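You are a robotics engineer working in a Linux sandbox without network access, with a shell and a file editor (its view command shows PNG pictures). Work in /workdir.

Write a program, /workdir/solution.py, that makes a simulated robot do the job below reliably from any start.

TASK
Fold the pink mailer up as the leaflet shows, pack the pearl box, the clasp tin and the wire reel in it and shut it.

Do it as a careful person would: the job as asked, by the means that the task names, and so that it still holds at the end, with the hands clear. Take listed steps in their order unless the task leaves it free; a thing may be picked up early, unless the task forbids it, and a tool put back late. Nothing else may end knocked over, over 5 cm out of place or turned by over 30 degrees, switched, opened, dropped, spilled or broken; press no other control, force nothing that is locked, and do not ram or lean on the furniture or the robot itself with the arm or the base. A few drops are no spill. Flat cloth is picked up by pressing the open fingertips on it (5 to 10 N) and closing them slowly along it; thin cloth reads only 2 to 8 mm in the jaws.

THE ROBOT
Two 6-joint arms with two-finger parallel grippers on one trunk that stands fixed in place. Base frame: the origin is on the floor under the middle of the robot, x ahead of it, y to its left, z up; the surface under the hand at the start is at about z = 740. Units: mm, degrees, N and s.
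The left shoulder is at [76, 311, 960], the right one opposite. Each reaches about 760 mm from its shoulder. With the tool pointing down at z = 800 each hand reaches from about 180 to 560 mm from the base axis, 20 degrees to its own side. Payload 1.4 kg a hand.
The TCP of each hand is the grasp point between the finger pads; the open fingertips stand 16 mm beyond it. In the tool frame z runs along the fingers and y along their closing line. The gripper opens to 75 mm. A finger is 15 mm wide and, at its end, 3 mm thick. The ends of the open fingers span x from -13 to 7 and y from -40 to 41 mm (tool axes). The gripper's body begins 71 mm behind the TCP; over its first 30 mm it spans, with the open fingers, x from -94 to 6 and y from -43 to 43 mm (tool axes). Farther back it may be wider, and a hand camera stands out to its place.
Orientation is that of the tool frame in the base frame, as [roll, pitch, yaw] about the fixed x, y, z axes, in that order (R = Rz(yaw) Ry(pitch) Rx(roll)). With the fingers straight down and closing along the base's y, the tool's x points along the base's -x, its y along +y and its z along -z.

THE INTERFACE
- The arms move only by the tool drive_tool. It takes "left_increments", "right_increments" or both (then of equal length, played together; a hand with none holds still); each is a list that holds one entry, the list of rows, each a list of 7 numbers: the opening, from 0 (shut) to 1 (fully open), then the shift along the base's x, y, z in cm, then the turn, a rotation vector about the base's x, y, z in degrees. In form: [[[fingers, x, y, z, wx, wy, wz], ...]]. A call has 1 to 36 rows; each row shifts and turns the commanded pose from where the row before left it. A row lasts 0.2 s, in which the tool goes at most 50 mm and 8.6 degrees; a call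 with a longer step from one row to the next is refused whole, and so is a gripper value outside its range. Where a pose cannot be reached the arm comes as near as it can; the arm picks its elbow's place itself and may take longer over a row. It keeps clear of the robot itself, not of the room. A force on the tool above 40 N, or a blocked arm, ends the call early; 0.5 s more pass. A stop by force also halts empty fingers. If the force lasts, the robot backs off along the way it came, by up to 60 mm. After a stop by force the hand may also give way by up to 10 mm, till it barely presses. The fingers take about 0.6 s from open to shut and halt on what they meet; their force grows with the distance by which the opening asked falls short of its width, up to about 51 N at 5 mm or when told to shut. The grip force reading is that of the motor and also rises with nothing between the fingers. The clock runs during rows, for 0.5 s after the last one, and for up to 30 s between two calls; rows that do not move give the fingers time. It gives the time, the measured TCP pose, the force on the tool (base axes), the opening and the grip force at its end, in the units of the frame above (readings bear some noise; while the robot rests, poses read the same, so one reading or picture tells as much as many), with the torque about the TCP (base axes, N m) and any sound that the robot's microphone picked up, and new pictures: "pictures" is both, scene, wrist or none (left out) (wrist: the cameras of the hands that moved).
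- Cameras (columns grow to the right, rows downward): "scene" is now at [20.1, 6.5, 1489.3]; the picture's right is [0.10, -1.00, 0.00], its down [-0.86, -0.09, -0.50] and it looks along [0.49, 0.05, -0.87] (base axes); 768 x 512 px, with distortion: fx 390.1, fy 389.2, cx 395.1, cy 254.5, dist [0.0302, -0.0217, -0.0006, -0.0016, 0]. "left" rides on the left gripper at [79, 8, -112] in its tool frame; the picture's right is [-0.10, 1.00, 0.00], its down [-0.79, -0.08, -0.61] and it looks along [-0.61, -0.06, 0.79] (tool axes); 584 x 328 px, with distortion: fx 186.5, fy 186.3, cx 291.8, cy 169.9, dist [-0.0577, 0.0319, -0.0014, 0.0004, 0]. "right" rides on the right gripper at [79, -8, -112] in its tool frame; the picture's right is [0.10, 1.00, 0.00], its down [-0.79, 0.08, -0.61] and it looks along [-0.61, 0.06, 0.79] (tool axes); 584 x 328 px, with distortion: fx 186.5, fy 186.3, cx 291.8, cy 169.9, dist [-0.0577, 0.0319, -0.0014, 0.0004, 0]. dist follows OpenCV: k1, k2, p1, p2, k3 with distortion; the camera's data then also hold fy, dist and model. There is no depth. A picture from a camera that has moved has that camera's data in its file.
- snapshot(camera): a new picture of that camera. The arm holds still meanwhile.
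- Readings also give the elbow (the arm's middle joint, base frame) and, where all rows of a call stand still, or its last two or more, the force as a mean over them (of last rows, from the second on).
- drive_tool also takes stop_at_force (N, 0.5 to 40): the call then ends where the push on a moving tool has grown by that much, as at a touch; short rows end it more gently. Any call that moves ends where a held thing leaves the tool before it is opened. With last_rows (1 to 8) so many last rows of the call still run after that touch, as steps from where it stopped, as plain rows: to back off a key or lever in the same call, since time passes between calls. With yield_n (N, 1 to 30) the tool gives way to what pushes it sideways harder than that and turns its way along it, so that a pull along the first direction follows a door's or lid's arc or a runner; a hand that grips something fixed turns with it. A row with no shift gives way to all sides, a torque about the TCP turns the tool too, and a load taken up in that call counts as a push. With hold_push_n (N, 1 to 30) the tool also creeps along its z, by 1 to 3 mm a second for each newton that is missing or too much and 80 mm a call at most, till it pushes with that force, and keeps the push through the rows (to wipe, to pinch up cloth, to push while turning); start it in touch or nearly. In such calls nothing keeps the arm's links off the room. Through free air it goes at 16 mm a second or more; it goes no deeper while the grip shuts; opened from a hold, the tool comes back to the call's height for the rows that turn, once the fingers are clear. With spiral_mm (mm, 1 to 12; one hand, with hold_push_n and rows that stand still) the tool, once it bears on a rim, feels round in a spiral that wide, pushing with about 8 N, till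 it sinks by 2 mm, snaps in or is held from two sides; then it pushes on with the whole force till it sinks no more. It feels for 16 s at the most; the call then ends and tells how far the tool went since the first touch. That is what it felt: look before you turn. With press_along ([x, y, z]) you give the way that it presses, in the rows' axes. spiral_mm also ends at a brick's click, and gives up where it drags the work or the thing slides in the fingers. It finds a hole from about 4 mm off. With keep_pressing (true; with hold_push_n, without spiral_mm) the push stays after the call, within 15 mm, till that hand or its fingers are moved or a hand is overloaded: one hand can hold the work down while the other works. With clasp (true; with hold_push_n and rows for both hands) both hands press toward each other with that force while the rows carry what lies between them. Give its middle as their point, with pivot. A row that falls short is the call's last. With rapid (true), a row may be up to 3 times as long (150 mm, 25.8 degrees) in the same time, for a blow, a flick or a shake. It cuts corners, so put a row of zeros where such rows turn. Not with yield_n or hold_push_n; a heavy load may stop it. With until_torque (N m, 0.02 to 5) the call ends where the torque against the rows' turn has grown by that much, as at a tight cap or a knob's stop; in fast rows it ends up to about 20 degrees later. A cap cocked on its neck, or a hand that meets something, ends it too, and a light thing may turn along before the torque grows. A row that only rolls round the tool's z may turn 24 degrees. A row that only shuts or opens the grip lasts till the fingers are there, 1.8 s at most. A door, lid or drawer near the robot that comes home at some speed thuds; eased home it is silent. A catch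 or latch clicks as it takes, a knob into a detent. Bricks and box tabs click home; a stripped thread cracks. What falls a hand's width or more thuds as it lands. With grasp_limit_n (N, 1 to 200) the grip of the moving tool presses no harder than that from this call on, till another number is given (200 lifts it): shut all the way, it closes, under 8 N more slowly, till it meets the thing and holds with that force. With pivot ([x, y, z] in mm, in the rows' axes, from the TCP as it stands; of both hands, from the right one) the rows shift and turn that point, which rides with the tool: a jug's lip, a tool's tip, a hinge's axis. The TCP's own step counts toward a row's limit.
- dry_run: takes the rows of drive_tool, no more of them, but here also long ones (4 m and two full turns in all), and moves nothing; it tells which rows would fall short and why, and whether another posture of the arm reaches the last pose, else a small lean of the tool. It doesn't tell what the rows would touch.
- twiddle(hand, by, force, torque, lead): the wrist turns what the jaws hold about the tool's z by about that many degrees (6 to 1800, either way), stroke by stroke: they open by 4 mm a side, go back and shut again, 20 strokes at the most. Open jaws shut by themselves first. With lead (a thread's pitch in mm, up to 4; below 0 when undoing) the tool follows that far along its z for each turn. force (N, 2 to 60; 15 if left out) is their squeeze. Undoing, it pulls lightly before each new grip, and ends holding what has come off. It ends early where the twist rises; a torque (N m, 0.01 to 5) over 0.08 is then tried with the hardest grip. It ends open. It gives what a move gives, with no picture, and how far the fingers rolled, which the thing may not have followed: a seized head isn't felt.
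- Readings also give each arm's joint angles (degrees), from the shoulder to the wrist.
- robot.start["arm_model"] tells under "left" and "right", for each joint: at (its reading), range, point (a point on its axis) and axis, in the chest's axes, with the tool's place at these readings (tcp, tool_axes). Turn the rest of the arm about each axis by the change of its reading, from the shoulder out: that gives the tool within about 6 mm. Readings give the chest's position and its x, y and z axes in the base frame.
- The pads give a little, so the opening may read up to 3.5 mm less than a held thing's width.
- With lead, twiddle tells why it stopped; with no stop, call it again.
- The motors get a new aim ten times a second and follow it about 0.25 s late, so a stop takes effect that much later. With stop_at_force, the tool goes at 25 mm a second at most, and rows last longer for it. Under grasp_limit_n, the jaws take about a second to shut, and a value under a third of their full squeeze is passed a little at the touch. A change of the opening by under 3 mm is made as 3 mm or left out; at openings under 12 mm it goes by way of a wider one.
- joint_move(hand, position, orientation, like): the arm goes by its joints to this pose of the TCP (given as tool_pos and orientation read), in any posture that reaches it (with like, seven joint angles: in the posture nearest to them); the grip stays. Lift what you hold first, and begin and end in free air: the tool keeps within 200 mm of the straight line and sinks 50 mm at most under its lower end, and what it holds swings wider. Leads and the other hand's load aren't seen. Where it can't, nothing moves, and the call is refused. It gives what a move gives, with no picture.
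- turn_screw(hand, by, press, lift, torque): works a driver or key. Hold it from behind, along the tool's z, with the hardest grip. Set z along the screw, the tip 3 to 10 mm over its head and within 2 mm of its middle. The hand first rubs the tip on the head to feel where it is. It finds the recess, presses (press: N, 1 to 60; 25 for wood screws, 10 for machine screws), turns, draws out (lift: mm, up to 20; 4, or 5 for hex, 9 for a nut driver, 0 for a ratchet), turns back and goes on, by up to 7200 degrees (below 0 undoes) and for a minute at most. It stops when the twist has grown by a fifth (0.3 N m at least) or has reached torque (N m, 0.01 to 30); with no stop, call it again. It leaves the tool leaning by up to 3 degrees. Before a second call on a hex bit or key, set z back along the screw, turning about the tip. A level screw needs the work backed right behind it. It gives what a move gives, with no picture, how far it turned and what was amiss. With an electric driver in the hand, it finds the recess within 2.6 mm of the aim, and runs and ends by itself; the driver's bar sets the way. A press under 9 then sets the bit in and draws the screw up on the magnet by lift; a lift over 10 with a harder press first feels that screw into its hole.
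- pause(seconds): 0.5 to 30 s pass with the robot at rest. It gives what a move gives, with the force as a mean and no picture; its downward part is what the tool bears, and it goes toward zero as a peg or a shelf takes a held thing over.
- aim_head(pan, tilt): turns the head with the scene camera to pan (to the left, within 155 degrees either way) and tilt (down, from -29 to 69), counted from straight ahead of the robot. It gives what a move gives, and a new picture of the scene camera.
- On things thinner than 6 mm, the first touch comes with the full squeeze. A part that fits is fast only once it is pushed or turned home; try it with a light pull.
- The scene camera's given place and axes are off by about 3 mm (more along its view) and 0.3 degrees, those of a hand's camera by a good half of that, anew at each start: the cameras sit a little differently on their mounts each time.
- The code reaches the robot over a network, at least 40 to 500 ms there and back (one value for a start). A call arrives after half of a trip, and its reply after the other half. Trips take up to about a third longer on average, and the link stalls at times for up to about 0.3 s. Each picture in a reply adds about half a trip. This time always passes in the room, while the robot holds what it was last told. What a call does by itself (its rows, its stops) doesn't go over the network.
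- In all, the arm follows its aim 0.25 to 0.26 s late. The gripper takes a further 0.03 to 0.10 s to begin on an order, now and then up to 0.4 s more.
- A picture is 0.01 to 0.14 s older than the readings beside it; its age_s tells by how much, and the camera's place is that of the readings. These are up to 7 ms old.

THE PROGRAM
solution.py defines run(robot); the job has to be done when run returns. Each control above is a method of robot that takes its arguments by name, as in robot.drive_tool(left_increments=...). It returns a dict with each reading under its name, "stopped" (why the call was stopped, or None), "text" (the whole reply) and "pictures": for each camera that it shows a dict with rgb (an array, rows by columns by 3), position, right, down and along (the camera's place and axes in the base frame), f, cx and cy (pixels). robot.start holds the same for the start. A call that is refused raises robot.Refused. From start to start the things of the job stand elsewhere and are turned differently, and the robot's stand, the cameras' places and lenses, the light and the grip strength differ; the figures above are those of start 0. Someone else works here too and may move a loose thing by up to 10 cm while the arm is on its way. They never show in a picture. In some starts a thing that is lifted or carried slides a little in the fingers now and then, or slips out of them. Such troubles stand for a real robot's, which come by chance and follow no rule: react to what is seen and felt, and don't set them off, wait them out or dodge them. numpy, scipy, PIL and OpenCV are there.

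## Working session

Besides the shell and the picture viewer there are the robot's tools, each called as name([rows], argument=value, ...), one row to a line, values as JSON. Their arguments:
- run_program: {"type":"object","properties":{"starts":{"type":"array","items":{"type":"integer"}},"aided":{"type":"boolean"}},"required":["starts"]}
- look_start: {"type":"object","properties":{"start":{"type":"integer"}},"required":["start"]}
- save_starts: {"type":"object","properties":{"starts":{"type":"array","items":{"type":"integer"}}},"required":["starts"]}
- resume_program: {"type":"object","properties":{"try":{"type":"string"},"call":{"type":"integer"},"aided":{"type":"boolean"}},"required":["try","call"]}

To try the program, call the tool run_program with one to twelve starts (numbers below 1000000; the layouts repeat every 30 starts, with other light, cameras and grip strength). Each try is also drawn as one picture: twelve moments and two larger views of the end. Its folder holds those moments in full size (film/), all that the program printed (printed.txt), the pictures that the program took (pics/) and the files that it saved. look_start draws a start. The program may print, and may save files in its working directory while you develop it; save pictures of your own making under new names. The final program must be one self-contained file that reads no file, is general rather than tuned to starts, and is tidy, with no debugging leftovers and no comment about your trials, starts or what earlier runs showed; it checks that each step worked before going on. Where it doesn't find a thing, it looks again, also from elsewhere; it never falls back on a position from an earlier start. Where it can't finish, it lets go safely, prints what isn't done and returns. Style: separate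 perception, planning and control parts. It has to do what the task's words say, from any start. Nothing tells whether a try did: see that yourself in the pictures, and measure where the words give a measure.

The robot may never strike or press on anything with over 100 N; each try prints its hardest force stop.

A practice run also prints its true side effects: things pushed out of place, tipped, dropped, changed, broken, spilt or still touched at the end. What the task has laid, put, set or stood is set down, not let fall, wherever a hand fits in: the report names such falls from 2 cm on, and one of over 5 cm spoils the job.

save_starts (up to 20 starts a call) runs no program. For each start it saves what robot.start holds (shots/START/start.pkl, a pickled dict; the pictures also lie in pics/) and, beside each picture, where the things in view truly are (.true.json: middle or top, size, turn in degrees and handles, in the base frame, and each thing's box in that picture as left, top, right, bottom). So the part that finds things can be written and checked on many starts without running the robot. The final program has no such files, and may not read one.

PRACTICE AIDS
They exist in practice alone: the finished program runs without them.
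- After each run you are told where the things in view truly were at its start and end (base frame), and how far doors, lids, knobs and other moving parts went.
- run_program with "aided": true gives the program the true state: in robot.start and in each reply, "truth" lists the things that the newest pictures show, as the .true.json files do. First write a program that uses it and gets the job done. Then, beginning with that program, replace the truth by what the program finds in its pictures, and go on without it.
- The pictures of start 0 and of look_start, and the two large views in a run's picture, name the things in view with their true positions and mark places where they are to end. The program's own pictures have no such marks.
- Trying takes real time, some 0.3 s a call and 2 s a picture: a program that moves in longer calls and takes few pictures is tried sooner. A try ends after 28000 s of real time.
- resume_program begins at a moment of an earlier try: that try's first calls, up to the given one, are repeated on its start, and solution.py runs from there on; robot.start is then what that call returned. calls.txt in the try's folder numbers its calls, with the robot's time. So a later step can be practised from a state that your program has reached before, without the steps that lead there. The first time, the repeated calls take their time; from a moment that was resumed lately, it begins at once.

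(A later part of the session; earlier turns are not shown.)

```bash
cd /workdir; cat src/f_control.py dev/h.py dev/mk.sh
```

```text
# ======================================================================================
# Control
# ======================================================================================

@dataclass
class Goal:
    """Where the fingertips are to be, how far apart, and the force that they are to exert.

    The force acts at `contact`, a point in the frame of the fingertips.
    """
    pose: Pose
    gap: float = 0.0
    force: np.ndarray = field(default_factory=lambda: np.zeros(3))
    contact: np.ndarray = field(default_factory=lambda: np.zeros(3))

    def towards(self, other, share):
        def mix(a, b):
            return a + share * (np.asarray(b, float) - a)
        return Goal(self.pose.towards(other.pose, share), other.gap,
                    mix(self.force, other.force), mix(self.contact, other.contact))

    def seen_from(self, frame):
        """This goal, given in a frame, in the coordinates that the frame is given in."""
        return replace(self, pose=frame @ self.pose, force=frame.R @ self.force)


class Hand:
    """State of one arm: what it was last told and what it last read."""

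    MOST_LAG, MOST_TWIST = 106.0, 20.5    # aimed farther off than this, an arm counts as blocked

    def __init__(self, side, reply):
        self.side = side
        self.model = ArmModel(side)
        self.read(reply)
        self.aim, self.trim = self.q.copy(), np.zeros(6)
        self.goal = Goal(self.tip, self.gap)

    def read(self, reply):
        orientation = Rotation.from_euler("xyz", reply[self.side + "_orientation"], degrees=True)
        self.tcp = Pose(vec(*reply[self.side + "_tool_pos"]), orientation.as_matrix())
        self.q = self.model.read_joints(self.tcp)
        self.gap = min(reply[self.side + "_finger_gap"], FULL_GAP)
        self.force = -vec(*reply[self.side + "_force"])

    @property
    def tip(self):
        return self.model.tip(self.q - UNSEEN_FLEX * (self.aim - self.q))

    def forget_aim(self):
        """After a stop the robot goes on from where it stands, not from where it was sent."""
        self.aim = self.q.copy()
        self.trim = np.zeros(6)
        self.goal = Goal(self.tip, self.goal.gap)

    def aim_for(self, goal):
        q = self.model.joints(goal.pose)
        wind_up = (1 + UNSEEN_FLEX) * self.model.wind_up(q, goal.force, goal.pose.apply(goal.contact))
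        slack = self.model.read_tcp(q).inverse() @ self.model.read_tcp(q + wind_up)
        wind_up /= max(1.0, np.linalg.norm(slack.p) / self.MOST_LAG,
                       np.linalg.norm(turn_vector(slack.R)) / self.MOST_TWIST)
        return np.clip(q + wind_up, JOINT_LOW + 2, JOINT_HIGH - 2)


class Motion:
    """Moves the two soft arms along goals for their true fingertips."""

    ROW_TIME, MAX_ROWS = 0.2, 36

    def __init__(self, robot):
        self.robot = robot
        self.hands = {side: Hand(side, robot.start) for side in SIDES}
        self.reply = robot.start

    def __getitem__(self, side):
        return self.hands[side]

    def _rows(self, hand, aims):
        """Rows of drive_tool that lead through these (joint aim, gap) pairs."""
        rows, before = [], hand.model.read_tcp(hand.aim)
        for q, gap in aims:
            after = hand.model.read_tcp(q)
            shift, spin = after.p - before.p, turn_vector(after.R @ before.R.T)
            parts = int(max(np.linalg.norm(shift) / 48, np.linalg.norm(spin) / 8.4)) + 1
            rows += [[float(v) for v in (gap / FULL_GAP, *shift / parts / 10, *spin / parts)]] * parts
            before = after
        return rows

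    def _play(self, aims, rest=0, **options):
        rows = {side: self._rows(self[side], aims[side]) for side in aims}
        count = max(len(r) for r in rows.values()) + rest
        for side, r in rows.items():
            r += [[r[-1][0]] + [0.0] * 6] * (count - len(r))
            self[side].aim = aims[side][-1][0]
        for first in range(0, count, self.MAX_ROWS):
            self.reply = self.robot.drive_tool(
                **{side + "_increments": [r[first:first + self.MAX_ROWS]] for side, r in rows.items()},
                **options)
            for hand in self.hands.values():
                hand.read(self.reply)
            if self.reply["stopped"] or "short" in self.reply["text"]:
                for side in SIDES if self.reply["stopped"] else rows:
                    self[side].forget_aim()
                return False
        return True

    def move(self, paths, speed=120.0, rest=0, keep_trim=False, **options):
        """Leads the hands along straight lines through lists of goals, in step with each other."""
        aims = {side: [] for side in paths}
        for index in range(max(len(goals) for goals in paths.values())):
            legs = {side: (self[side].goal, goals[min(index, len(goals) - 1)])
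                    for side, goals in paths.items()}
            length = max(max(np.linalg.norm(b.pose.p - a.pose.p),
                             3 * np.linalg.norm(turn_vector(b.pose.R @ a.pose.R.T)),
                             3 * np.linalg.norm(b.force - a.force)) for a, b in legs.values())
            count = int(length / (speed * self.ROW_TIME)) + 1
            for side, (a, b) in legs.items():
                aims[side] += [(self[side].aim_for(a.towards(b, (k + 1) / count)), b.gap)
                               for k in range(count)]
                self[side].goal = b
        for side, path in aims.items():
            hand, old_trim = self[side], self[side].trim
            if not keep_trim:
                last_leg = path[-1][0] - (path[-3][0] if len(path) > 2 else hand.aim - old_trim)
                hand.trim = JOINT_FRICTION * np.tanh(last_leg / 0.5)
            aims[side] = [(q + old_trim + (hand.trim - old_trim) * (k + 1) / len(path), gap)
                          for k, (q, gap) in enumerate(path)]
        return self._play(aims, rest, **options)

    def travel(self, goals, **options):
        """Takes the hands through free air to one goal each, joint by joint."""
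        for _ in range(3):
            arrived = self._swing(goals, **options)
            astray = [side for side in goals if np.abs(self[side].aim - self[side].q).max() > 1.2]
            for side in astray:
                self[side].forget_aim()
            if not arrived or not astray:
                break
        return arrived

    def _swing(self, goals, **options):
        ends = {side: self[side].aim_for(goal) for side, goal in goals.items()}
        count = int(max(np.linalg.norm((ends[side] - self[side].aim) * vec(1.4, 1.4, 1.3, 1.2, 1, 1))
                        for side in goals) / 7) + 2
        shares = np.linspace(0, 1, count + 1)[1:]
        shares = (shares + shares ** 2 * (3 - 2 * shares)) / 2
        aims = {}
        for side, goal in goals.items():
            hand, way = self[side], ends[side] - self[side].aim
            hand.goal, hand.trim = goal, JOINT_FRICTION * np.tanh(way / 0.5)
            aims[side] = [(hand.aim + s * (way + hand.trim), goal.gap) for s in shares]
        return self._play(aims, **options)

    def settle(self, *sides, tolerance=1.2, tries=3, ignore=None):
        """Trims the aims till the fingertips are at their goals, but for the direction `ignore`."""
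        for _ in range(tries):
            aims = {}
            for side in sides:
                hand = self[side]
                tip, goal = hand.tip, hand.goal.pose
                miss, twist = goal.p - tip.p, turn_vector(goal.R @ tip.R.T)
                if ignore is not None:
                    miss = miss - ignore * (miss @ ignore)
                if np.linalg.norm(miss) > tolerance or np.linalg.norm(twist) > tolerance:
                    step = hand.model.joints(Pose(tip.p + miss, goal.R)) - hand.model.joints(tip)
                    step *= min(1.0, 4.0 / np.abs(step).max())
                    hand.trim = hand.trim + step
                    aims[side] = [(hand.aim + step / 2, hand.goal.gap), (hand.aim + step, hand.goal.gap)]
            if not aims:
                return
            self._play(aims)

    def set_gap(self, gaps, limit=None):
        """Opens or shuts the fingers where the hands stand, and waits for them."""
        for side, gap in gaps.items():
            self[side].goal = replace(self[side].goal, gap=gap)
        options = {} if limit is None else {"grasp_limit_n": limit}
        self._play({side: [(self[side].aim, gap)] for side, gap in gaps.items()}, rest=3, **options)


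import pickle, base64
np.set_printoptions(precision=1, suppress=True, linewidth=200)
def short(n):
    n=n[12:]
    return 'tuck' if 'tuck' in n else n
def abbr(n): return ''.join(w[0] for w in n.split()).upper() if ' ' in n else n
def things(r):
    t=r.get('truth',[])
    return t['things'] if isinstance(t,dict) else t
class Spy:
    def __init__(s,robot,n=0): s.robot=robot; s.start=robot.start; s.Refused=robot.Refused; s.n=n; s.log=[]; s.tag=''; s.ang={}; s.items={}; s.fresh=set(); s.M=None; s.m=None; s.x=None; s.take(robot.start)
    def take(s,r):
        seen={}
        for x in things(r):
            if x['name']=='pink mailer': s.M=Pose(vec(*x['centre'][:2],740),turn(EZ*x['yaw'])); s.raw=(x['centre'],x['yaw'],x['tilt'])
            elif 'now' in x: s.ang[short(x['name'])]=x['now']; seen[short(x['name'])]=x
            elif 'pink' not in x['name']: s.items[x['name']]=x
        if not seen or s.M is None: return
        s.fresh=set(seen); ax=lambda n: s.M.R.T@vec(*seen[n]['axis'])
        def tilt(n,e):
            u=ax(n)*(-1 if 'right' in n else 1)*e; return np.degrees(np.arctan2(u[2],u[1]*e))
        def put(n,v):
            if n not in s.fresh and len(v): s.ang[n]=float(np.mean(v)); s.fresh.add(n)
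        for end,e in END_SIGN.items(): put(end+' wall',[tilt(n,e) for n in seen if n.endswith(end+' ear')])
        if 'back wall' in s.fresh: put('lid',[wrap(tilt(n,1)-s.ang['back wall']) for n in seen if 'wing' in n])
    def __getattr__(s,k):
        def f(**kw):
            r=getattr(s.robot,k)(**kw); s.n+=1; s.take(r)
            s.log.append(dict(n=s.n,tag=s.tag,call=k,r=dict(r),errors={h:s.m[h].model.errors.copy() for h in SIDES} if s.m else None,state=s.x.state() if s.x else None))
            odd=[x for x in r['text'].split('\n') if not x.startswith(('left_','right_','chest','head','time_s','left joints','right joints','stops so far'))]
            if odd and k!='snapshot': print('   !',s.n,' | '.join(odd)[:260])
            return r
        return f
    def save(s): pickle.dump(s.log,open('log.pkl','wb'))
class X:
    """experiment helper, all in the mailer frame"""
    def __init__(s,robot,start=None,state=None):
        s.spy=Spy(robot); s.m=Motion(s.spy); s.spy.m=s.m; s.M=s.spy.M; s.held=None; s.spy.x=s
        if state:
            d=pickle.loads(base64.b64decode(state)); s.spy.n=d['n']; s.spy.ang=dict(d['ang'],**s.spy.ang); s.M=Pose(*d['M']); s.spy.M=s.spy.M or s.M
            if 'held' in d: h,g,way=d['held']; s.held=(h,Goal(Pose(g[0],g[1]),*g[2:]),way)
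            for h in SIDES:
                a=s.m[h]; a.model.errors,a.aim,a.trim,g=d[h]; a.goal=Goal(Pose(g[0],g[1]),*g[2:])
        else:
            for h in SIDES: s.m[h].model.errors=np.array(CALIB[start][h]); s.m[h].forget_aim()
    def ckpt(s,name): print('CKPT',name,s.spy.n)
    def state(s):
        d=dict(n=s.spy.n,ang=s.spy.ang,M=(s.M.p,s.M.R))
        if s.held: h,g,way=s.held; d['held']=(h,(g.pose.p,g.pose.R,g.gap,g.force,g.contact),way)
        for h in SIDES: a=s.m[h]; g=a.goal; d[h]=(a.model.errors,a.aim,a.trim,(g.pose.p,g.pose.R,g.gap,g.force,g.contact))
        return base64.b64encode(pickle.dumps(d)).decode()
    def W(s,h,g):
        w=g.seen_from(s.M); mg=s.m[h].model.margin(w.pose)
        if mg<2: print('   MARGIN',h,g.pose.p,s.m[h].model.joints(w.pose))
        return w
    def move(s,left=None,right=None,**kw): return s.m.move({h:[s.W(h,g) for g in (p if isinstance(p,list) else [p])] for h,p in ((LEFT,left),(RIGHT,right)) if p is not None},**kw)
    def travel(s,left=None,right=None,**kw): return s.m.travel({h:s.W(h,g) for h,g in ((LEFT,left),(RIGHT,right)) if g is not None},**kw)
    def goal(s,h): return s.m[h].goal.seen_from(s.M.inverse())
    def tip(s,h): return s.M.inverse()@s.m[h].tip
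    def sync(s): s.see(); s.M=s.spy.M
    def see(s,*cams):
        for c in cams or ('scene',): s.spy.snapshot(camera=c)
    def show(s,tag,*hs):
        o=f'{s.spy.n} {tag}:'
        for h in hs:
            t=s.tip(h); g=s.goal(h); o+=f' {h[0]} {t.p} e{t.p-g.pose.p} r{turn_vector(t.R@g.pose.R.T)} F{s.M.R.T@s.m[h].force} g{s.m[h].gap}'
        print(o,'\n     ',*[int(v) for v in s.spy.raw[0][:2]],*[int(v) for v in s.spy.raw[1:]],' '.join(f'{abbr(k)}{v:.0f}'+'?'*(k not in s.spy.fresh) for k,v in sorted(s.spy.ang.items()) if abs(v)>1.5))
def park(x,*hs):
    x.m.travel({h:Goal(Pose(vec(270,-SIGN[h]*400,930),tool_axes(-EZ,-EX)),0) for h in hs})
# usage: mk.sh experiment.py [checkpoint file | run call]
cd /workdir
if [ -n "$3" ]; then python3 -c "
import pickle,glob
L=pickle.load(open(glob.glob('runs/$2_*/log.pkl')[0],'rb')); print([e for e in L if e['n']==$3][0]['state'],end='')" > /tmp/state.txt; F=/tmp/state.txt; else F=$2; fi
{ cat src/a_geom.py src/b_arm.py src/c_mailer.py src/f_control.py dev/h.py; echo "CALIB=$(cat dev/calib.txt)"; if [ -n "$F" ]; then echo "STATE='$(cat $F)'"; else echo STATE=None; fi; cat dev/steps.py dev/$1; } > solution.py
python3 -m py_compile solution.py
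```

```bash
cd /workdir; sed -n 1,360p dev/steps.py
```

```text
STARTS= {8: [394.0, -21.0], 27: [449.0, -20.0], 15: [456.0, -76.0]}
def slant(h,azimuth,elevation,roll=0):
    s=SIGN[h]; z=vec(-s*sin(azimuth)*cos(elevation),cos(azimuth)*cos(elevation),-sin(elevation))
    side=vec(-s*cos(azimuth),-sin(azimuth),0); below=vec(s*sin(azimuth)*sin(elevation),-cos(azimuth)*sin(elevation),-cos(elevation))
    return tool_axes(z,below*cos(roll)+side*sin(roll))
def pressing(R,press,most=0.2):
    z=R[:,2]; hor=vec(z[0],z[1],0)/max(-z[2],0.1); n=np.linalg.norm(hor)
    return press*(hor*min(1,most/max(n,1e-6))-EZ)
def G(p,R,gap=0,force=(0,0,0),contact=(0,0,0)): return Goal(Pose(vec(*p),R),gap,vec(*force),vec(*contact))
def pinch_lift(x,h,edge,out,length,R0,upto=42,press=17,grip=8,off=0,tilt=3,wait=3,trace=False):
    gap=min(75,length+off+8); mid=edge-out*(length+off-gap/2); axis=np.cross(out,EZ)
    P=Pose(mid,R0).turned(axis*-tilt,mid)
    s=np.sign(P.R[:,1]@-out); B=vec(0,s*gap/2,0)
    x.travel(**{h:Goal(P.shifted(EZ*60),gap)})
    x.move(**{h:Goal(P.shifted(EZ*7),gap)}); x.m.settle(h)
    x.move(**{h:[Goal(P,gap,contact=B),Goal(P,gap,pressing(P.R,press,0.15),B*0.6)]},speed=60,keep_trim=True)
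    x.m.set_gap({h:0},limit=grip)
    g=x.m[h].gap; P=Pose(x.tip(h).p,P.R); B=vec(0,s*(g/2+2),0); piv=P.apply(B)
    def at(a,f): Q=P.turned(axis*a,piv); return Goal(Q,0,pressing(Q.R,f,0.15),B)
    if trace:
        x.see(h); x.show('shut',h)
        for a in np.linspace(0,upto,6)[1:]: x.move(**{h:at(a,press)},keep_trim=True,speed=70,pictures='wrist'); x.show(f'{a:.0f}',h)
        x.spy.pause(seconds=wait)
    else: x.move(**{h:[at(a,press) for a in np.linspace(0,upto,6)[1:]]},keep_trim=True,speed=70,rest=wait*5)
    print('pinch',g,x.m[h].gap,x.m[h].force)
    gap=min(75,x.m[h].gap+12); a=upto*0.7; Q=P.turned(axis*a,piv)
    x.move(**{h:[at(a,4),Goal(Q.shifted(EZ*2),gap),Goal(Q.shifted(EZ*5),gap),Goal(Q.shifted(-Q.R[:,2]*30+EZ*10),gap),Goal(Pose(mid+EZ*75,R0),gap)]},keep_trim=True,speed=80)
def hold(x,h,at,R,press=16,gap=0,up=90):
    P=Pose(vec(*at,3),R)
    x.travel(**{h:Goal(P.shifted(-R[:,2]*up+EZ*30),gap)}); x.move(**{h:[Goal(P.shifted(-R[:,2]*up*0.3+EZ*6),gap),Goal(P.shifted(EZ*6),gap)]}); x.m.settle(h,tolerance=2)
    x.move(**{h:[Goal(P.shifted(-EZ),gap),Goal(P,gap,pressing(R,press,0.1))]},speed=80,keep_trim=True); x.show('hold',h)
def unhold(x,h,up=90):
    P=x.tip(h); g=x.goal(h).gap; x.move(**{h:[Goal(P,g),Goal(P.shifted(EZ*8),g),Goal(P.shifted(-P.R[:,2]*up+EZ*30),g)]},speed=100)
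def behind(name,ang,point,R,rest=0,lift=4.5,gap=0,lean=0):
    pan=PANELS[name]; P=Mailer(None).folded(ang).placements()[name]; a=ang[name]
    width=np.ptp(pan.outline@pan.axis); r=(vec(*point,0)-pan.crease)@pan.outward
    f=0.026*width*max(0,a-max(rest,0.52*a))/r
    return Goal(Pose(P.apply(vec(*point,-lift)),R),gap,P.R[:,2]*f+P.R@pan.outward*f*np.tan(np.radians(lean)))
def edge_goal(name,ang,point,R,radial,extra=0,gap=0,shift=(0,0,0),rest=0,low=1.0):
    pan=PANELS[name]; P=Mailer(None).folded(ang).placements()[name]; a=ang[name]
    width=np.ptp(pan.outline@pan.axis); r=(vec(*point,0)-pan.crease)@pan.outward
    f=0.026*width*max(0,a-max(rest,0.45*a))/r+extra
    return Goal(Pose(P.apply(vec(*point,-low))+vec(*shift),R),gap,P.R[:,2]*f-P.R@pan.outward*radial)
def ratchet(x,h,edge,out,length,R0,stages=((7,3),(13,2),(22,1),(42,3)),press=17,grip=8,off=0,tilt=3,trace=False):
    gap=min(75,length+off+8); mid=edge-out*(length+off-gap/2); axis=np.cross(out,EZ)
    P=Pose(mid,R0).turned(axis*-tilt,mid)
    s=np.sign(P.R[:,1]@-out); B=vec(0,s*gap/2,0)
    x.travel(**{h:Goal(P.shifted(EZ*60),gap)})
    x.move(**{h:Goal(P.shifted(EZ*7),gap)}); x.m.settle(h)
    x.move(**{h:[Goal(P,gap,contact=B),Goal(P,gap,pressing(P.R,press,0.15),B*0.6)]},speed=60,keep_trim=True)
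    piv=Pose(x.tip(h).p,P.R).apply(B); piv[2]=2
    def at(a,f,g,share=1):
        Q=Pose(piv,turn(axis*a)@P.R); b=vec(0,s*g/2,0); return Goal(Pose(Q.apply(-b),Q.R),0,pressing(Q.R,f,0.15),b*share)
    for k,(upto,wait) in enumerate(stages):
        x.move(**{h:at(0,press,length+off,0.6)},keep_trim=True,rest=5,grasp_limit_n=grip); g=x.m[h].gap+2
        if trace: x.see(h); x.show('shut',h)
        x.move(**{h:[at(a,press,g) for a in np.linspace(0,upto,4)[1:]]},keep_trim=True,speed=70,rest=wait*5)
        if trace: x.see(h); x.show(f'up {upto}',h)
        if k==len(stages)-1: break
        x.move(**{h:[replace(at(upto,press,gap),gap=gap)]},keep_trim=True,rest=2)
        x.move(**{h:[replace(at(0,press,gap,0.6),gap=gap)]},keep_trim=True,speed=70)
    gap=min(75,x.m[h].gap+12); a=upto*0.7; Q=at(a,4,g).pose
    x.move(**{h:[at(a,4,g),Goal(Q.shifted(EZ*2),gap),Goal(Q.shifted(EZ*5),gap),Goal(Q.shifted(-Q.R[:,2]*30+EZ*10),gap),Goal(Pose(mid+EZ*75,R0),gap)]},keep_trim=True,speed=80)
def pinch2(x,h,edge,out,length,R0,angles,press=17,grip=8,off=0,tilt=3,inward=3,wait=3,trace=False):
    gap=min(75,length+off+8); mid=edge-out*(length+off-gap/2); axis=np.cross(out,EZ)
    P=Pose(mid,R0).turned(axis*-tilt,mid)
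    s=np.sign(P.R[:,1]@-out); B=vec(0,s*gap/2,0); side=pressing(R0,press,0.15)
    x.travel(**{h:Goal(P.shifted(EZ*60),gap)})
    x.move(**{h:Goal(P.shifted(EZ*7),gap)}); x.m.settle(h)
    x.move(**{h:[Goal(P,gap,contact=B),Goal(P,gap,side,B*0.6)]},speed=60,keep_trim=True)
    piv=Pose(x.tip(h).p,P.R).apply(B); piv[2]=2
    def at(a,f,g,share=1):
        Q=Pose(piv,turn(axis*a)@P.R); b=vec(0,s*g/2,0); return Goal(Pose(Q.apply(-b),Q.R),0,(side-out*inward)*f/press,b*share)
    x.move(**{h:at(0,press,length+off,0.6)},keep_trim=True,rest=5,grasp_limit_n=grip); g=x.m[h].gap+2
    if trace:
        x.see(h); x.show('shut',h)
        for a in angles:
            x.move(**{h:at(a,press,g)},keep_trim=True,speed=70,pictures='wrist'); x.show(f'{a:.0f} grip {x.spy.log[-1]["r"][h+"_gripper_force"]}',h)
            if x.m[h].gap<g-15: break
        x.spy.pause(seconds=wait)
    else: x.move(**{h:[at(a,press,g) for a in angles]},keep_trim=True,speed=70,rest=wait*5)
    print('pinch',g-2,x.m[h].gap,x.m[h].force)
    gap=min(75,x.m[h].gap+12); a=angles[-1]*0.7; Q=at(a,4,g).pose
    x.move(**{h:[at(a,4,g),Goal(Q.shifted(EZ*2),gap),Goal(Q.shifted(EZ*5),gap),Goal(Q.shifted(-Q.R[:,2]*30+EZ*10),gap),Goal(Pose(mid+EZ*75,R0),gap)]},keep_trim=True,speed=80)
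def front_goal(a,X0=35,rest=20,aim=(0,25)):
    W='front wall'; e=np.interp(a,(20,90,150),(76,72,62)); R=tool_axes(vec(-0.15,cos(e),-sin(e)),EX)
    P=Mailer(None).folded({W:a}).placements()[W]; M=4.94*max(0,a-max(rest,0.6*(a-12)))
    if a<80:
        edge=P.apply(vec(X0,-119.5,-1.5)); p=edge+R[:,2]*16-EY*5.5; F=EY*M/(63*sin(a)); c=(0,0,-16)
    else:
        p=P.apply(vec(X0,-104,-4.5)); F=P.R[:,2]*M/47.5; c=(0,0,0)
    F=F+EX*F[1]*(aim[0]-X0)/max(aim[1]-p[1],80)
    return G(p,R,0,F,c)
def front_wall(x,top=152,trace=True):
    h=RIGHT
    hold(x,LEFT,(0,25),slant(LEFT,100,60,90))
    g=front_goal(20); s=Goal(g.pose.shifted(-EY*14+EZ*0))
    x.travel(right=Goal(s.pose.shifted(EZ*70))); x.move(right=s); x.m.settle(h,tolerance=2)
    for seq in ((20,30,45),(60,75,90),(105,120,135),(145,top)):
        x.move(right=[front_goal(a) for a in seq],speed=70)
        if trace: x.see(); x.show(f'{seq[-1]}',h)
    x.m.settle(h); x.spy.pause(seconds=8); x.see(); x.show('held',h,LEFT)
    g=front_goal(90,rest=90)
    x.move(right=[front_goal(a,rest=88) for a in (135,120,105,90)]+[Goal(g.pose.shifted(-EY*15)),Goal(g.pose.shifted(-EY*15+EZ*60))],speed=80); x.see(); x.show('off',h)
    unhold(x,LEFT)
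def back_goal(a,rest=0,Xs=None,lean=0):
    T=(0,15,30,40,50,62,90,102,120,135,150)
    X=np.interp(a,T,(104,102,99,92,84,80,76,74,72,70,70)) if Xs is None else Xs
    Y=np.interp(a,T,(92,93,94,94,95,96,99,100,102,104,104))
    az=np.interp(a,T,(86,85,82,84,84,88,95,98,106,110,110)); el=np.interp(a,T,(36,35,30,25,22,19,18,22,30,38,42))
    g=behind('back wall',{'back wall':a},(X,Y),slant(RIGHT,az,el,90),rest=rest,lean=-lean)
    g.force=g.force+Mailer(None).folded({'back wall':a}).placements()['back wall'].R[:,2]*25*cos(a)/40
    return g
def back_wall1(x,trace=True):
    h=RIGHT
    hold(x,LEFT,(15,-12),slant(LEFT,50,70,-40))
    R=slant(h,86,36,90)
    x.travel(right=G((180,92,70),R)); x.move(right=G((156,92,8),R)); x.m.settle(h)
    x.move(right=[G((140,92,8),R),G((120,92,8),R,0,(-0.5,0,0.7)),G((106,92,9),R,0,(-0.5,0,1.2))],speed=40,keep_trim=True)
    if trace: x.see(); x.show('under',h)
    for seq in ((15,30),(40,50),(62,75),(90,102)):
        x.move(right=[back_goal(a) for a in seq],speed=70)
        if trace: x.see(); x.show(f'{seq[-1]}',h)
    x.spy.pause(seconds=4)
    g=back_goal(50,60,80)
    x.move(right=[back_goal(a,60) for a in (90,75,62)]+[g,Goal(g.pose.shifted(EX*90+EZ*15))],speed=80); x.see(); x.show('off',h)
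    unhold(x,LEFT)
def back_wall2(x,top=152,trace=True):
    h=RIGHT
    hold(x,LEFT,(-160,-15),slant(LEFT,90,45,0),gap=70)
    g=back_goal(48,60,80)
    x.travel(right=Goal(g.pose.shifted(EX*90+EZ*15))); x.move(right=g); x.m.settle(h,tolerance=2)
    for seq in ((62,75,90),(102,112,122),(135,145,top)):
        x.move(right=[back_goal(a,58,lean=22) for a in seq],speed=70)
        if trace: x.see(); x.show(f'{seq[-1]}',h)
    x.m.settle(h); x.spy.pause(seconds=8); x.see(); x.show('held',h,LEFT)
    g=back_goal(75,88)
    x.move(right=[back_goal(a,88,lean=22) for a in (135,120,105,90)]+[g,Goal(g.pose.shifted(EX*100+EZ*15))],speed=80); x.see(); x.show('off',h)
    unhold(x,LEFT)
def pinch3(x,h,edge,out,length,R0,stages=((22,3),(50,4)),press=17,grip=12,off=7,tilt=3,inward=5,trace=False):
    gap=min(75,length+off+7); mid=edge-out*(length+off-gap/2); axis=np.cross(out,EZ)
    P=Pose(mid,R0).turned(axis*-tilt,mid)
    s=np.sign(P.R[:,1]@-out); B=vec(0,s*gap/2,0); side=pressing(R0,press,0.15)
    x.travel(**{h:Goal(P.shifted(EZ*60),gap)})
    def at(a,f,g,share=1,inw=1):
        Q=Pose(piv,turn(axis*a)@P.R); b=vec(0,s*g/2,0); return Goal(Pose(Q.apply(-b),Q.R),0,(side-out*inward*inw)*f/press,b*share)
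    for k,(upto,wait) in enumerate(stages):
        x.move(**{h:Goal(P.shifted(EZ*7),gap)}); x.m.settle(h)
        x.move(**{h:[Goal(P,gap,contact=B),Goal(P,gap,side,B*0.6)]},speed=60,keep_trim=True)
        piv=Pose(x.tip(h).p,P.R).apply(B); piv[2]=2
        x.move(**{h:at(0,press,length+off,0.6)},keep_trim=True,rest=7,grasp_limit_n=grip); g=x.m[h].gap+2
        piv=Pose(x.tip(h).p,P.R).apply(vec(0,s*g/2,0)); piv[2]=2
        if trace: x.see(h); x.show('shut',h)
        angles=np.linspace(0,upto,int(upto/8)+2)[1:]
        if trace:
            for a in angles:
                x.move(**{h:at(a,press,g)},keep_trim=True,speed=70,pictures='wrist'); x.show(f'{a:.0f} grip {x.spy.log[-1]["r"][h+"_gripper_force"]}',h)
                if x.m[h].gap<g-20: break
            x.spy.pause(seconds=wait)
        else: x.move(**{h:[at(a,press,g) for a in angles]},keep_trim=True,speed=70,rest=wait*5)
        print('pinch',g-2,x.m[h].gap,x.m[h].force)
        a=upto*0.6; Q=at(a,4,g).pose
        x.move(**{h:[at(a,8,g),replace(at(a,4,g,inw=0),gap=gap),Goal(Q.shifted(EZ*5),gap)]},keep_trim=True,speed=80,rest=1)
    x.move(**{h:[Goal(Q.shifted(-Q.R[:,2]*30+EZ*10),gap),Goal(Pose(mid+EZ*75,R0),gap)]},keep_trim=True,speed=80)
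def bp(r,f,X,az,el,F=0):
    return G((X,56.5+r*cos(f),1.5+r*sin(f)),slant(RIGHT,az,el,90),0,(0,-F*sin(f),F*cos(f)))
def drag(x,h,at,target,press=9,gap=75,roll=None,speed=70,el=80):
    """target: (cx,cy,yaw) world"""
    T=Pose(vec(target[0],target[1],740),turn(EZ*target[2])); M=x.M
    d=wrap(target[2]-np.degrees(np.arctan2(M.R[1,0],M.R[0,0])))
    a=M.apply(vec(*at,3)); b=T.apply(vec(*at,3))
    def g(s,f=press,dz=0):
        R=turn(EZ*d*(s-0.5))@tool_axes(-EZ,-EX); R=turn(EZ*(roll or 0))@R
        return Goal(Pose(a+(b-a)*s+EZ*dz,R),gap,-EZ*f)
    x.m.travel({h:g(0,0,70)}); x.m.move({h:[g(0,0,6)]}); x.m.settle(h,tolerance=2)
    x.m.move({h:[g(0,0,-1),g(0)]},speed=60,keep_trim=True)
    p0=x.m[h].tip
    x.m.move({h:[g(s) for s in np.linspace(0,1,6)[1:]]},speed=speed,keep_trim=True)
    p1=x.m[h].tip
    print('drag',d,'hand moved',p1.p-p0.p,turn_vector(p1.R@p0.R.T),'want',b-a,'F',x.m[h].force)
    x.m.move({h:[Goal(p1,gap),Goal(p1.shifted(EZ*10),gap),Goal(p1.shifted(EZ*70),gap)]},speed=80)
GRIPS=[vec(s*a,b,3) for s in (-1,1) for a,b in ((120,-88),(120,88),(130,0),(110,185))]
def yaw_of(M): return np.degrees(np.arctan2(M.R[1,0],M.R[0,0]))
def station(x,y,yaw): return Pose(vec(x,y,740),turn(EZ*yaw))
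def between(M,T,s,c=vec(0,50,0)):
    R=turn(EZ*s*wrap(yaw_of(T)-yaw_of(M)))@M.R
    return Pose(M.apply(c)*(1-s)+s*T.apply(c)-R@c,R)
def upright(h,p,el):
    d=unit((p-vec(60,-300*SIGN[h],0))*vec(1,1,0)); return tool_axes(d*cos(el)-EZ*sin(el),-d)
def ease(model,P):
    q=model.joints(P); pts=model.chain(q)[0]
    return min(model.margin(P),q[2]-40,(P.apply(vec(76,0,-127))[0]-180)/3,(pts[4][0]-180)/3)
def plan_shove(models,M,T,edge,skip=()):
    for share in (1,0.8,0.65,0.5,0.4,0.3,0.2):
        path=[between(M,T,s*share) for s in np.linspace(0,1,6)]; opts={h:{} for h in SIDES}
        for h in SIDES:
            for i,g in enumerate(GRIPS):
                if i in skip: continue
                pts=np.array([P.apply(g) for P in path])
                if pts[:,0].min()<max(edge+45,285): continue
                for el in (88,80,72,64):
                    R=upright(h,pts.mean(0),el)
                    if min(ease(models[h],Pose(p,R)) for p in pts)>12: opts[h][i]=(pts,R,el); break
        best=None
        for i,(a,Ra,ea) in opts[LEFT].items():
            for j,(b,Rb,eb) in opts[RIGHT].items():
                if (a[:,1]-b[:,1]).min()<170: continue
                sc=min(ea,eb)+0.1*min(np.linalg.norm(a[0]-b[0]),300)
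                if best is None or sc>best[0]: best=(sc,share,{LEFT:(a,Ra),RIGHT:(b,Rb)},(i,j,ea,eb))
        if best: return best
def shove(x,T,edge=190,press=5,mu=0.7,skip=()):
    b=plan_shove({h:x.m[h].model for h in SIDES},x.M,T,edge,skip); P=b[2]
    def G2(h,k,dz=0,f=0,drag=0):
        pts,R=P[h]; d=pts[min(k+1,5)]-pts[max(k-1,0)]
        return Goal(Pose(pts[k]+EZ*dz,R),0,f*(drag*d/max(np.linalg.norm(d),3)-EZ))
    x.m.travel({h:G2(h,0,70) for h in SIDES}); x.m.move({h:[G2(h,0,6)] for h in SIDES}); x.m.settle(*SIDES,tolerance=2)
    x.m.move({h:[G2(h,0,-1),G2(h,0,0,press),G2(h,0,0,press,mu)]+[G2(h,k,0,press,mu) for k in range(1,6)] for h in SIDES},speed=70,keep_trim=True)
    print('shove',b[1],b[3],'want',between(x.M,T,b[1]).p[:2],round(yaw_of(between(x.M,T,b[1]))),*[f'{h[0]} e{x.m[h].tip.p-x.m[h].goal.pose.p} F{x.m[h].force}' for h in SIDES])
    E={h:Pose(x.m[h].tip.p,P[h][1]) for h in SIDES}
    x.m.move({h:[Goal(E[h],0,-EZ*press),Goal(E[h].shifted(EZ*5)),Goal(E[h].shifted(EZ*70))] for h in SIDES},speed=80)

def back_wall1(x,trace=True):
    h=RIGHT
    hold(x,LEFT,(15,-12),slant(LEFT,50,70,-40))
    g=bp(133,3.3,160,70,30)
    x.travel(right=Goal(g.pose.shifted(EZ*60))); x.move(right=g); x.m.settle(h)
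    x.move(right=bp(133,3.3,122,70,30,0.3),speed=40,keep_trim=True)
    if trace: x.see(); x.show('under',h)
    for w in [(128,13,105,75,24,0.7),(105,24,84,82,20,1.5),(75,34,78,86,20,2.5),(56,45,76,88,20,3.5),(52,62,76,92,22,4.5),(50,80,74,98,30,5.2),(50,96,72,104,38,6)]:
        x.move(right=bp(*w),speed=60)
        if trace: x.see(); x.show(str(w),h)
    x.spy.pause(seconds=4)
    g=bp(52,45,76,88,25)
    x.move(right=[bp(50,80,74,98,30,2),bp(52,62,76,92,25,0.5),g,Goal(g.pose.shifted(EX*90+EZ*15))],speed=80); x.see(); x.show('off',h)
    unhold(x,LEFT)
def back_goal(a,rest=56,r=69,X=70,lean=8):
    T=(40,62,90,102,120,135,150)
    az=np.interp(a,T,(86,90,96,98,104,106,106)); el=np.interp(a,T,(21,21,23,26,32,38,42))
    n=vec(0,-sin(a),cos(a)); u=vec(0,cos(a),sin(a))
    M=4.94*max(0,a-max(rest,0.55*(a-12)))+25*cos(a)*(a>rest)+18*max(0,a-140)
    return G(vec(X,56.5,1.5)+u*r-n*4.5,slant(RIGHT,az,el,90),0,(n-u*np.tan(np.radians(lean)))*M/r)
def back_wall2(x,top=150,trace=True):
    h=RIGHT
    hold(x,LEFT,(-152,-12),slant(LEFT,90,43,0),gap=70)
    g=back_goal(40)
    x.travel(right=Goal(g.pose.shifted(EX*100+EZ*15))); x.move(right=g); x.m.settle(h,tolerance=2)
    for seq in ((62,75,90),(102,112,122),(135,143,top)):
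        x.move(right=[back_goal(a) for a in seq],speed=50)
        if trace: x.see(); x.show(f'{seq[-1]}',h)
    x.m.settle(h); x.spy.pause(seconds=8); x.see(); x.show('held',h,LEFT)
    g=back_goal(75,88)
    x.move(right=[back_goal(a,88) for a in (135,120,105,90)]+[g,Goal(g.pose.shifted(EX*100+EZ*15))],speed=80); x.see(); x.show('off',h)
    unhold(x,LEFT)
def hold_path(x,h,way,R,press=16,gap=0):
    P=Pose(vec(*way[-1],3),R)
    x.travel(**{h:Goal(Pose(vec(*way[0]),R),gap)}); x.move(**{h:[Goal(Pose(vec(*p),R),gap) for p in way[1:-1]]+[Goal(P.shifted(EZ*6),gap)]}); x.m.settle(h,tolerance=2)
    x.move(**{h:[Goal(P.shifted(-EZ),gap),Goal(P,gap,pressing(R,press,0.1))]},speed=80,keep_trim=True); x.show('hold',h)
def unhold_path(x,h,way):
    P=x.tip(h); g=x.goal(h).gap; x.move(**{h:[Goal(P,g),Goal(P.shifted(EZ*8),g)]+[Goal(Pose(vec(*p),P.R),g) for p in way[-2::-1]]},speed=100)
def back_wall(x,top=150,trace=True):
    h=RIGHT; way=[(0,-14,80),(0,-14)]
    hold_path(x,LEFT,way,slant(LEFT,0,35,-90),press=15)
    g=bp(133,3.3,160,70,30)
    x.travel(right=Goal(g.pose.shifted(EZ*60))); x.move(right=g); x.m.settle(h)
    x.move(right=bp(133,3.3,122,70,30,0.3),speed=40,keep_trim=True)
    if trace: x.see(); x.show('under',h)
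    x.move(right=[bp(*w) for w in [(128,13,105,75,24,0.7),(105,24,84,82,20,1.5),(75,34,78,86,20,2.5),(56,45,76,88,20,3.5),(52,62,76,92,22,4.2),(50,80,74,96,26,4.5),(50,92,72,98,30,4.5)]],speed=60,rest=10)
    if trace: x.see(); x.show('first',h)
    g=back_goal(32,r=54)
    x.move(right=[back_goal(a,50,r=60) for a in (80,60,45)]+[g],speed=80); x.m.settle(h,tolerance=2); x.see(); x.show('off',h)
    for seq in ((50,62,75,90),(102,112,122),(135,143,top)):
        x.move(right=[back_goal(a,48,r=54) for a in seq],speed=60)
        if trace: x.see(); x.show(f'{seq[-1]}',h)
    x.m.settle(h); x.spy.pause(seconds=8); x.see(); x.show('held',h,LEFT)
    g=back_goal(75,88,r=54)
    x.move(right=[back_goal(a,88,r=54) for a in (135,120,105,90)]+[g,Goal(g.pose.shifted(EX*100+EZ*15))],speed=80); x.see(); x.show('off',h)
    unhold_path(x,LEFT,way)
def front_goal(a,X0=45,rest=20,aim=(-15,18)):
    W='front wall'; e=np.interp(a,(20,90,150),(76,64,46)); R=tool_axes(vec(-0.15,cos(e),-sin(e)),EX)
    P=Mailer(None).folded({W:a}).placements()[W]; M=4.94*max(0,a-max(rest,0.6*(a-12)))+18*max(0,a-140)
    if a<80:
        edge=P.apply(vec(X0,-119.5,-1.5)); p=edge+R[:,2]*16-EY*5.5; F=EY*M/(63*sin(a)); c=(0,0,-16)
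    else:
        p=P.apply(vec(X0,-106,-4.5)); F=P.R[:,2]*M/49.5; c=(0,0,0)
    F=F+EX*F[1]*(aim[0]-X0)/max(aim[1]-p[1],80)*0.5
    return G(p,R,0,F,c)
def front_wall(x,top=150,trace=True):
    h=RIGHT; way=[(-60,-20,110),(-15,-5,20),(-15,18)]
    hold_path(x,LEFT,way,slant(LEFT,82,55,0))
    g=front_goal(18); s=Goal(g.pose.shifted(-EY*14+EZ*0))
    x.travel(right=Goal(s.pose.shifted(EZ*70))); x.move(right=s); x.m.settle(h,tolerance=2)
    for seq in ((20,30,45),(60,75,90),(105,120,135),(143,top)):
        x.move(right=[front_goal(a) for a in seq],speed=70)
        if trace: x.see(); x.show(f'{seq[-1]}',h)
    x.m.settle(h); x.spy.pause(seconds=8); x.see(); x.show('held',h,LEFT)
    g=front_goal(90,rest=90)
    x.move(right=[front_goal(a,rest=88) for a in (135,120,105,90)]+[Goal(g.pose.shifted(-EY*15)),Goal(g.pose.shifted(-EY*15+EZ*60))],speed=80); x.see(); x.show('off',h)
    park(x,RIGHT); unhold_path(x,LEFT,[(-60,0,110),(-15,5,20),(-15,18)])
LIFT=[(133,10,108,70,27,0.5),(133,20,108,72,20,0.8),(133,20,106,74,11,0.8),(125,20,72,76,11,0.9),(100,28,70,80,13,1.4),(76,38,70,84,16,2.3),(56,52,70,87,19,3.4),(54,70,70,92,22,4),(54,88,70,96,25,4.3)]
def back_wall1(x,trace=True):
    h=RIGHT; way=[(10,-25,80),(10,-10)]
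    hold_path(x,LEFT,way,slant(LEFT,25,58,-70),press=15)
    g=bp(133,3.3,160,70,30)
    x.travel(right=Goal(g.pose.shifted(EZ*60))); x.move(right=g); x.m.settle(h)
    x.move(right=bp(133,3.3,108,70,30,0.3),speed=40,keep_trim=True)
    if trace:
        x.see(); x.show('under',h)
        for w in LIFT: x.move(right=bp(*w),speed=60); x.see(); x.show(str(w),h)
        x.spy.pause(seconds=3)
    else: x.move(right=[bp(*w) for w in LIFT],speed=60,rest=15)
    g=bp(54,32,72,86,21)
    x.move(right=[bp(54,70,70,92,22,1.5),bp(54,50,70,88,20,0),g,Goal(g.pose.shifted(EX*100+EZ*15))],speed=80); x.see(); x.show('off',h)
    unhold_path(x,LEFT,way)
def back_wall2(x,rest,top=150,trace=True):
    h=RIGHT; way=[(0,-14,80),(0,-14)]
    hold_path(x,LEFT,way,slant(LEFT,0,35,-90),press=15)
    g=back_goal(rest-15,r=54)
    x.travel(right=Goal(g.pose.shifted(EX*100+EZ*15))); x.move(right=g); x.m.settle(h,tolerance=2)
    for seq in ((rest,62,75,90),(102,112,122),(135,143,top)):
        x.move(right=[back_goal(a,rest,r=54) for a in seq],speed=60)
        if trace: x.see(); x.show(f'{seq[-1]}',h)
    x.m.settle(h); x.spy.pause(seconds=8); x.see(); x.show('held',h,LEFT)
    g=back_goal(75,88,r=54)
    x.move(right=[back_goal(a,88,r=54) for a in (135,120,105,90)]+[g,Goal(g.pose.shifted(EX*100+EZ*15))],speed=80); x.see(); x.show('off',h)
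    unhold_path(x,LEFT,way)

def ear_goal(h,end,b,R,rest=0,r=40,z=22,wall=88,extra=0):
    n=f'{h} {end} ear'; F=Mailer(None).folded({end+' wall':wall,n:b}).placements()[n]
    p=F.apply(vec(SIGN[h]*(95+r),END_SIGN[end]*(56.5+z),-5-extra))
    M=1.56*max(0,b-max(rest,0.6*(b-6)))
    return Goal(Pose(p,R),0,F.R[:,2]*M/r)
EAR={'back':((86,34,-30),(46,56,-68)),'front':((82,46,0),(88,46,0))}
def ear_step(h,end,b,rest=0,wall=88,extra=0):
    a,c=np.array(EAR[end]); return ear_goal(h,end,b,slant(h,*(a+(c-a)*np.clip(b/152,0,1))),rest,z=26,wall=wall,extra=extra)
def holder(h,X,Y,az,el,roll,press=15,gap=0,z=3):
    R=slant(h,az,el,roll); return Goal(Pose(vec(-SIGN[h]*X,Y,z),R),gap,pressing(R,press,0.1))
def press_on(x,h,g,way):
    way=[vec(-SIGN[h]*a,b,c) for a,b,c in way]
    x.travel(**{h:Goal(g.pose.shifted(way[0]),g.gap)}); x.move(**{h:[Goal(g.pose.shifted(w),g.gap) for w in way[1:]+[EZ*6]]}); x.m.settle(h,tolerance=2)
    x.move(**{h:[Goal(g.pose.shifted(-EZ),g.gap),g]},speed=80,keep_trim=True); x.show('hold',h); x.held=(h,g,way)
def let_go(x):
    h,g,way=x.held; P=Pose(x.tip(h).p,g.pose.R)
    x.move(**{h:[Goal(P,g.gap),Goal(P.shifted(EZ*8),g.gap)]+[Goal(g.pose.shifted(w),g.gap) for w in way[::-1]]},speed=100)
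def push(x,goals,share=0.8,**kw):
    h,g,_=x.held
    x.move(**{OTHER[h]:goals,h:[replace(g,force=g.force-share*p.force*vec(1,1,0)) for p in goals]},**kw)
def wall_moment(a,rest): return 4.94*max(0,a-max(rest,0.6*(a-12)))+25*max(0,a-137)
def front_goal(a,rest=15,X0=28,r=50):
    W='front wall'; P=Mailer(None).folded({W:a}).placements()[W]
    p=P.apply(vec(X0,-56.5-r,-5)); p[2]=max(p[2],8); F=P.R[:,2]*wall_moment(a,rest)/r
    return G(p,slant(RIGHT,50,32,-75),0,F-EX*0.25*F[1])
def front_wall(x,top=152,trace=True):
    h=RIGHT; press_on(x,LEFT,holder(LEFT,-20,33,54,52,-44),[(-30,-40,110),(-5,-10,50)])
    g=front_goal(5); s=Goal(g.pose.shifted(-EY*28))
    x.travel(right=Goal(s.pose.shifted(EZ*70))); x.move(right=s); x.m.settle(h)
    x.move(right=Goal(g.pose.shifted(-EY*4)),speed=40,keep_trim=True)
    for seq in ((20,30,45),(60,75,90),(105,120,135),(143,top)):
        push(x,[front_goal(a) for a in seq],speed=60,keep_trim=True)
        if trace: x.see(); x.show(f'{seq[-1]}',h)
    x.spy.pause(seconds=6); x.see(); x.show('held',h,LEFT)
```

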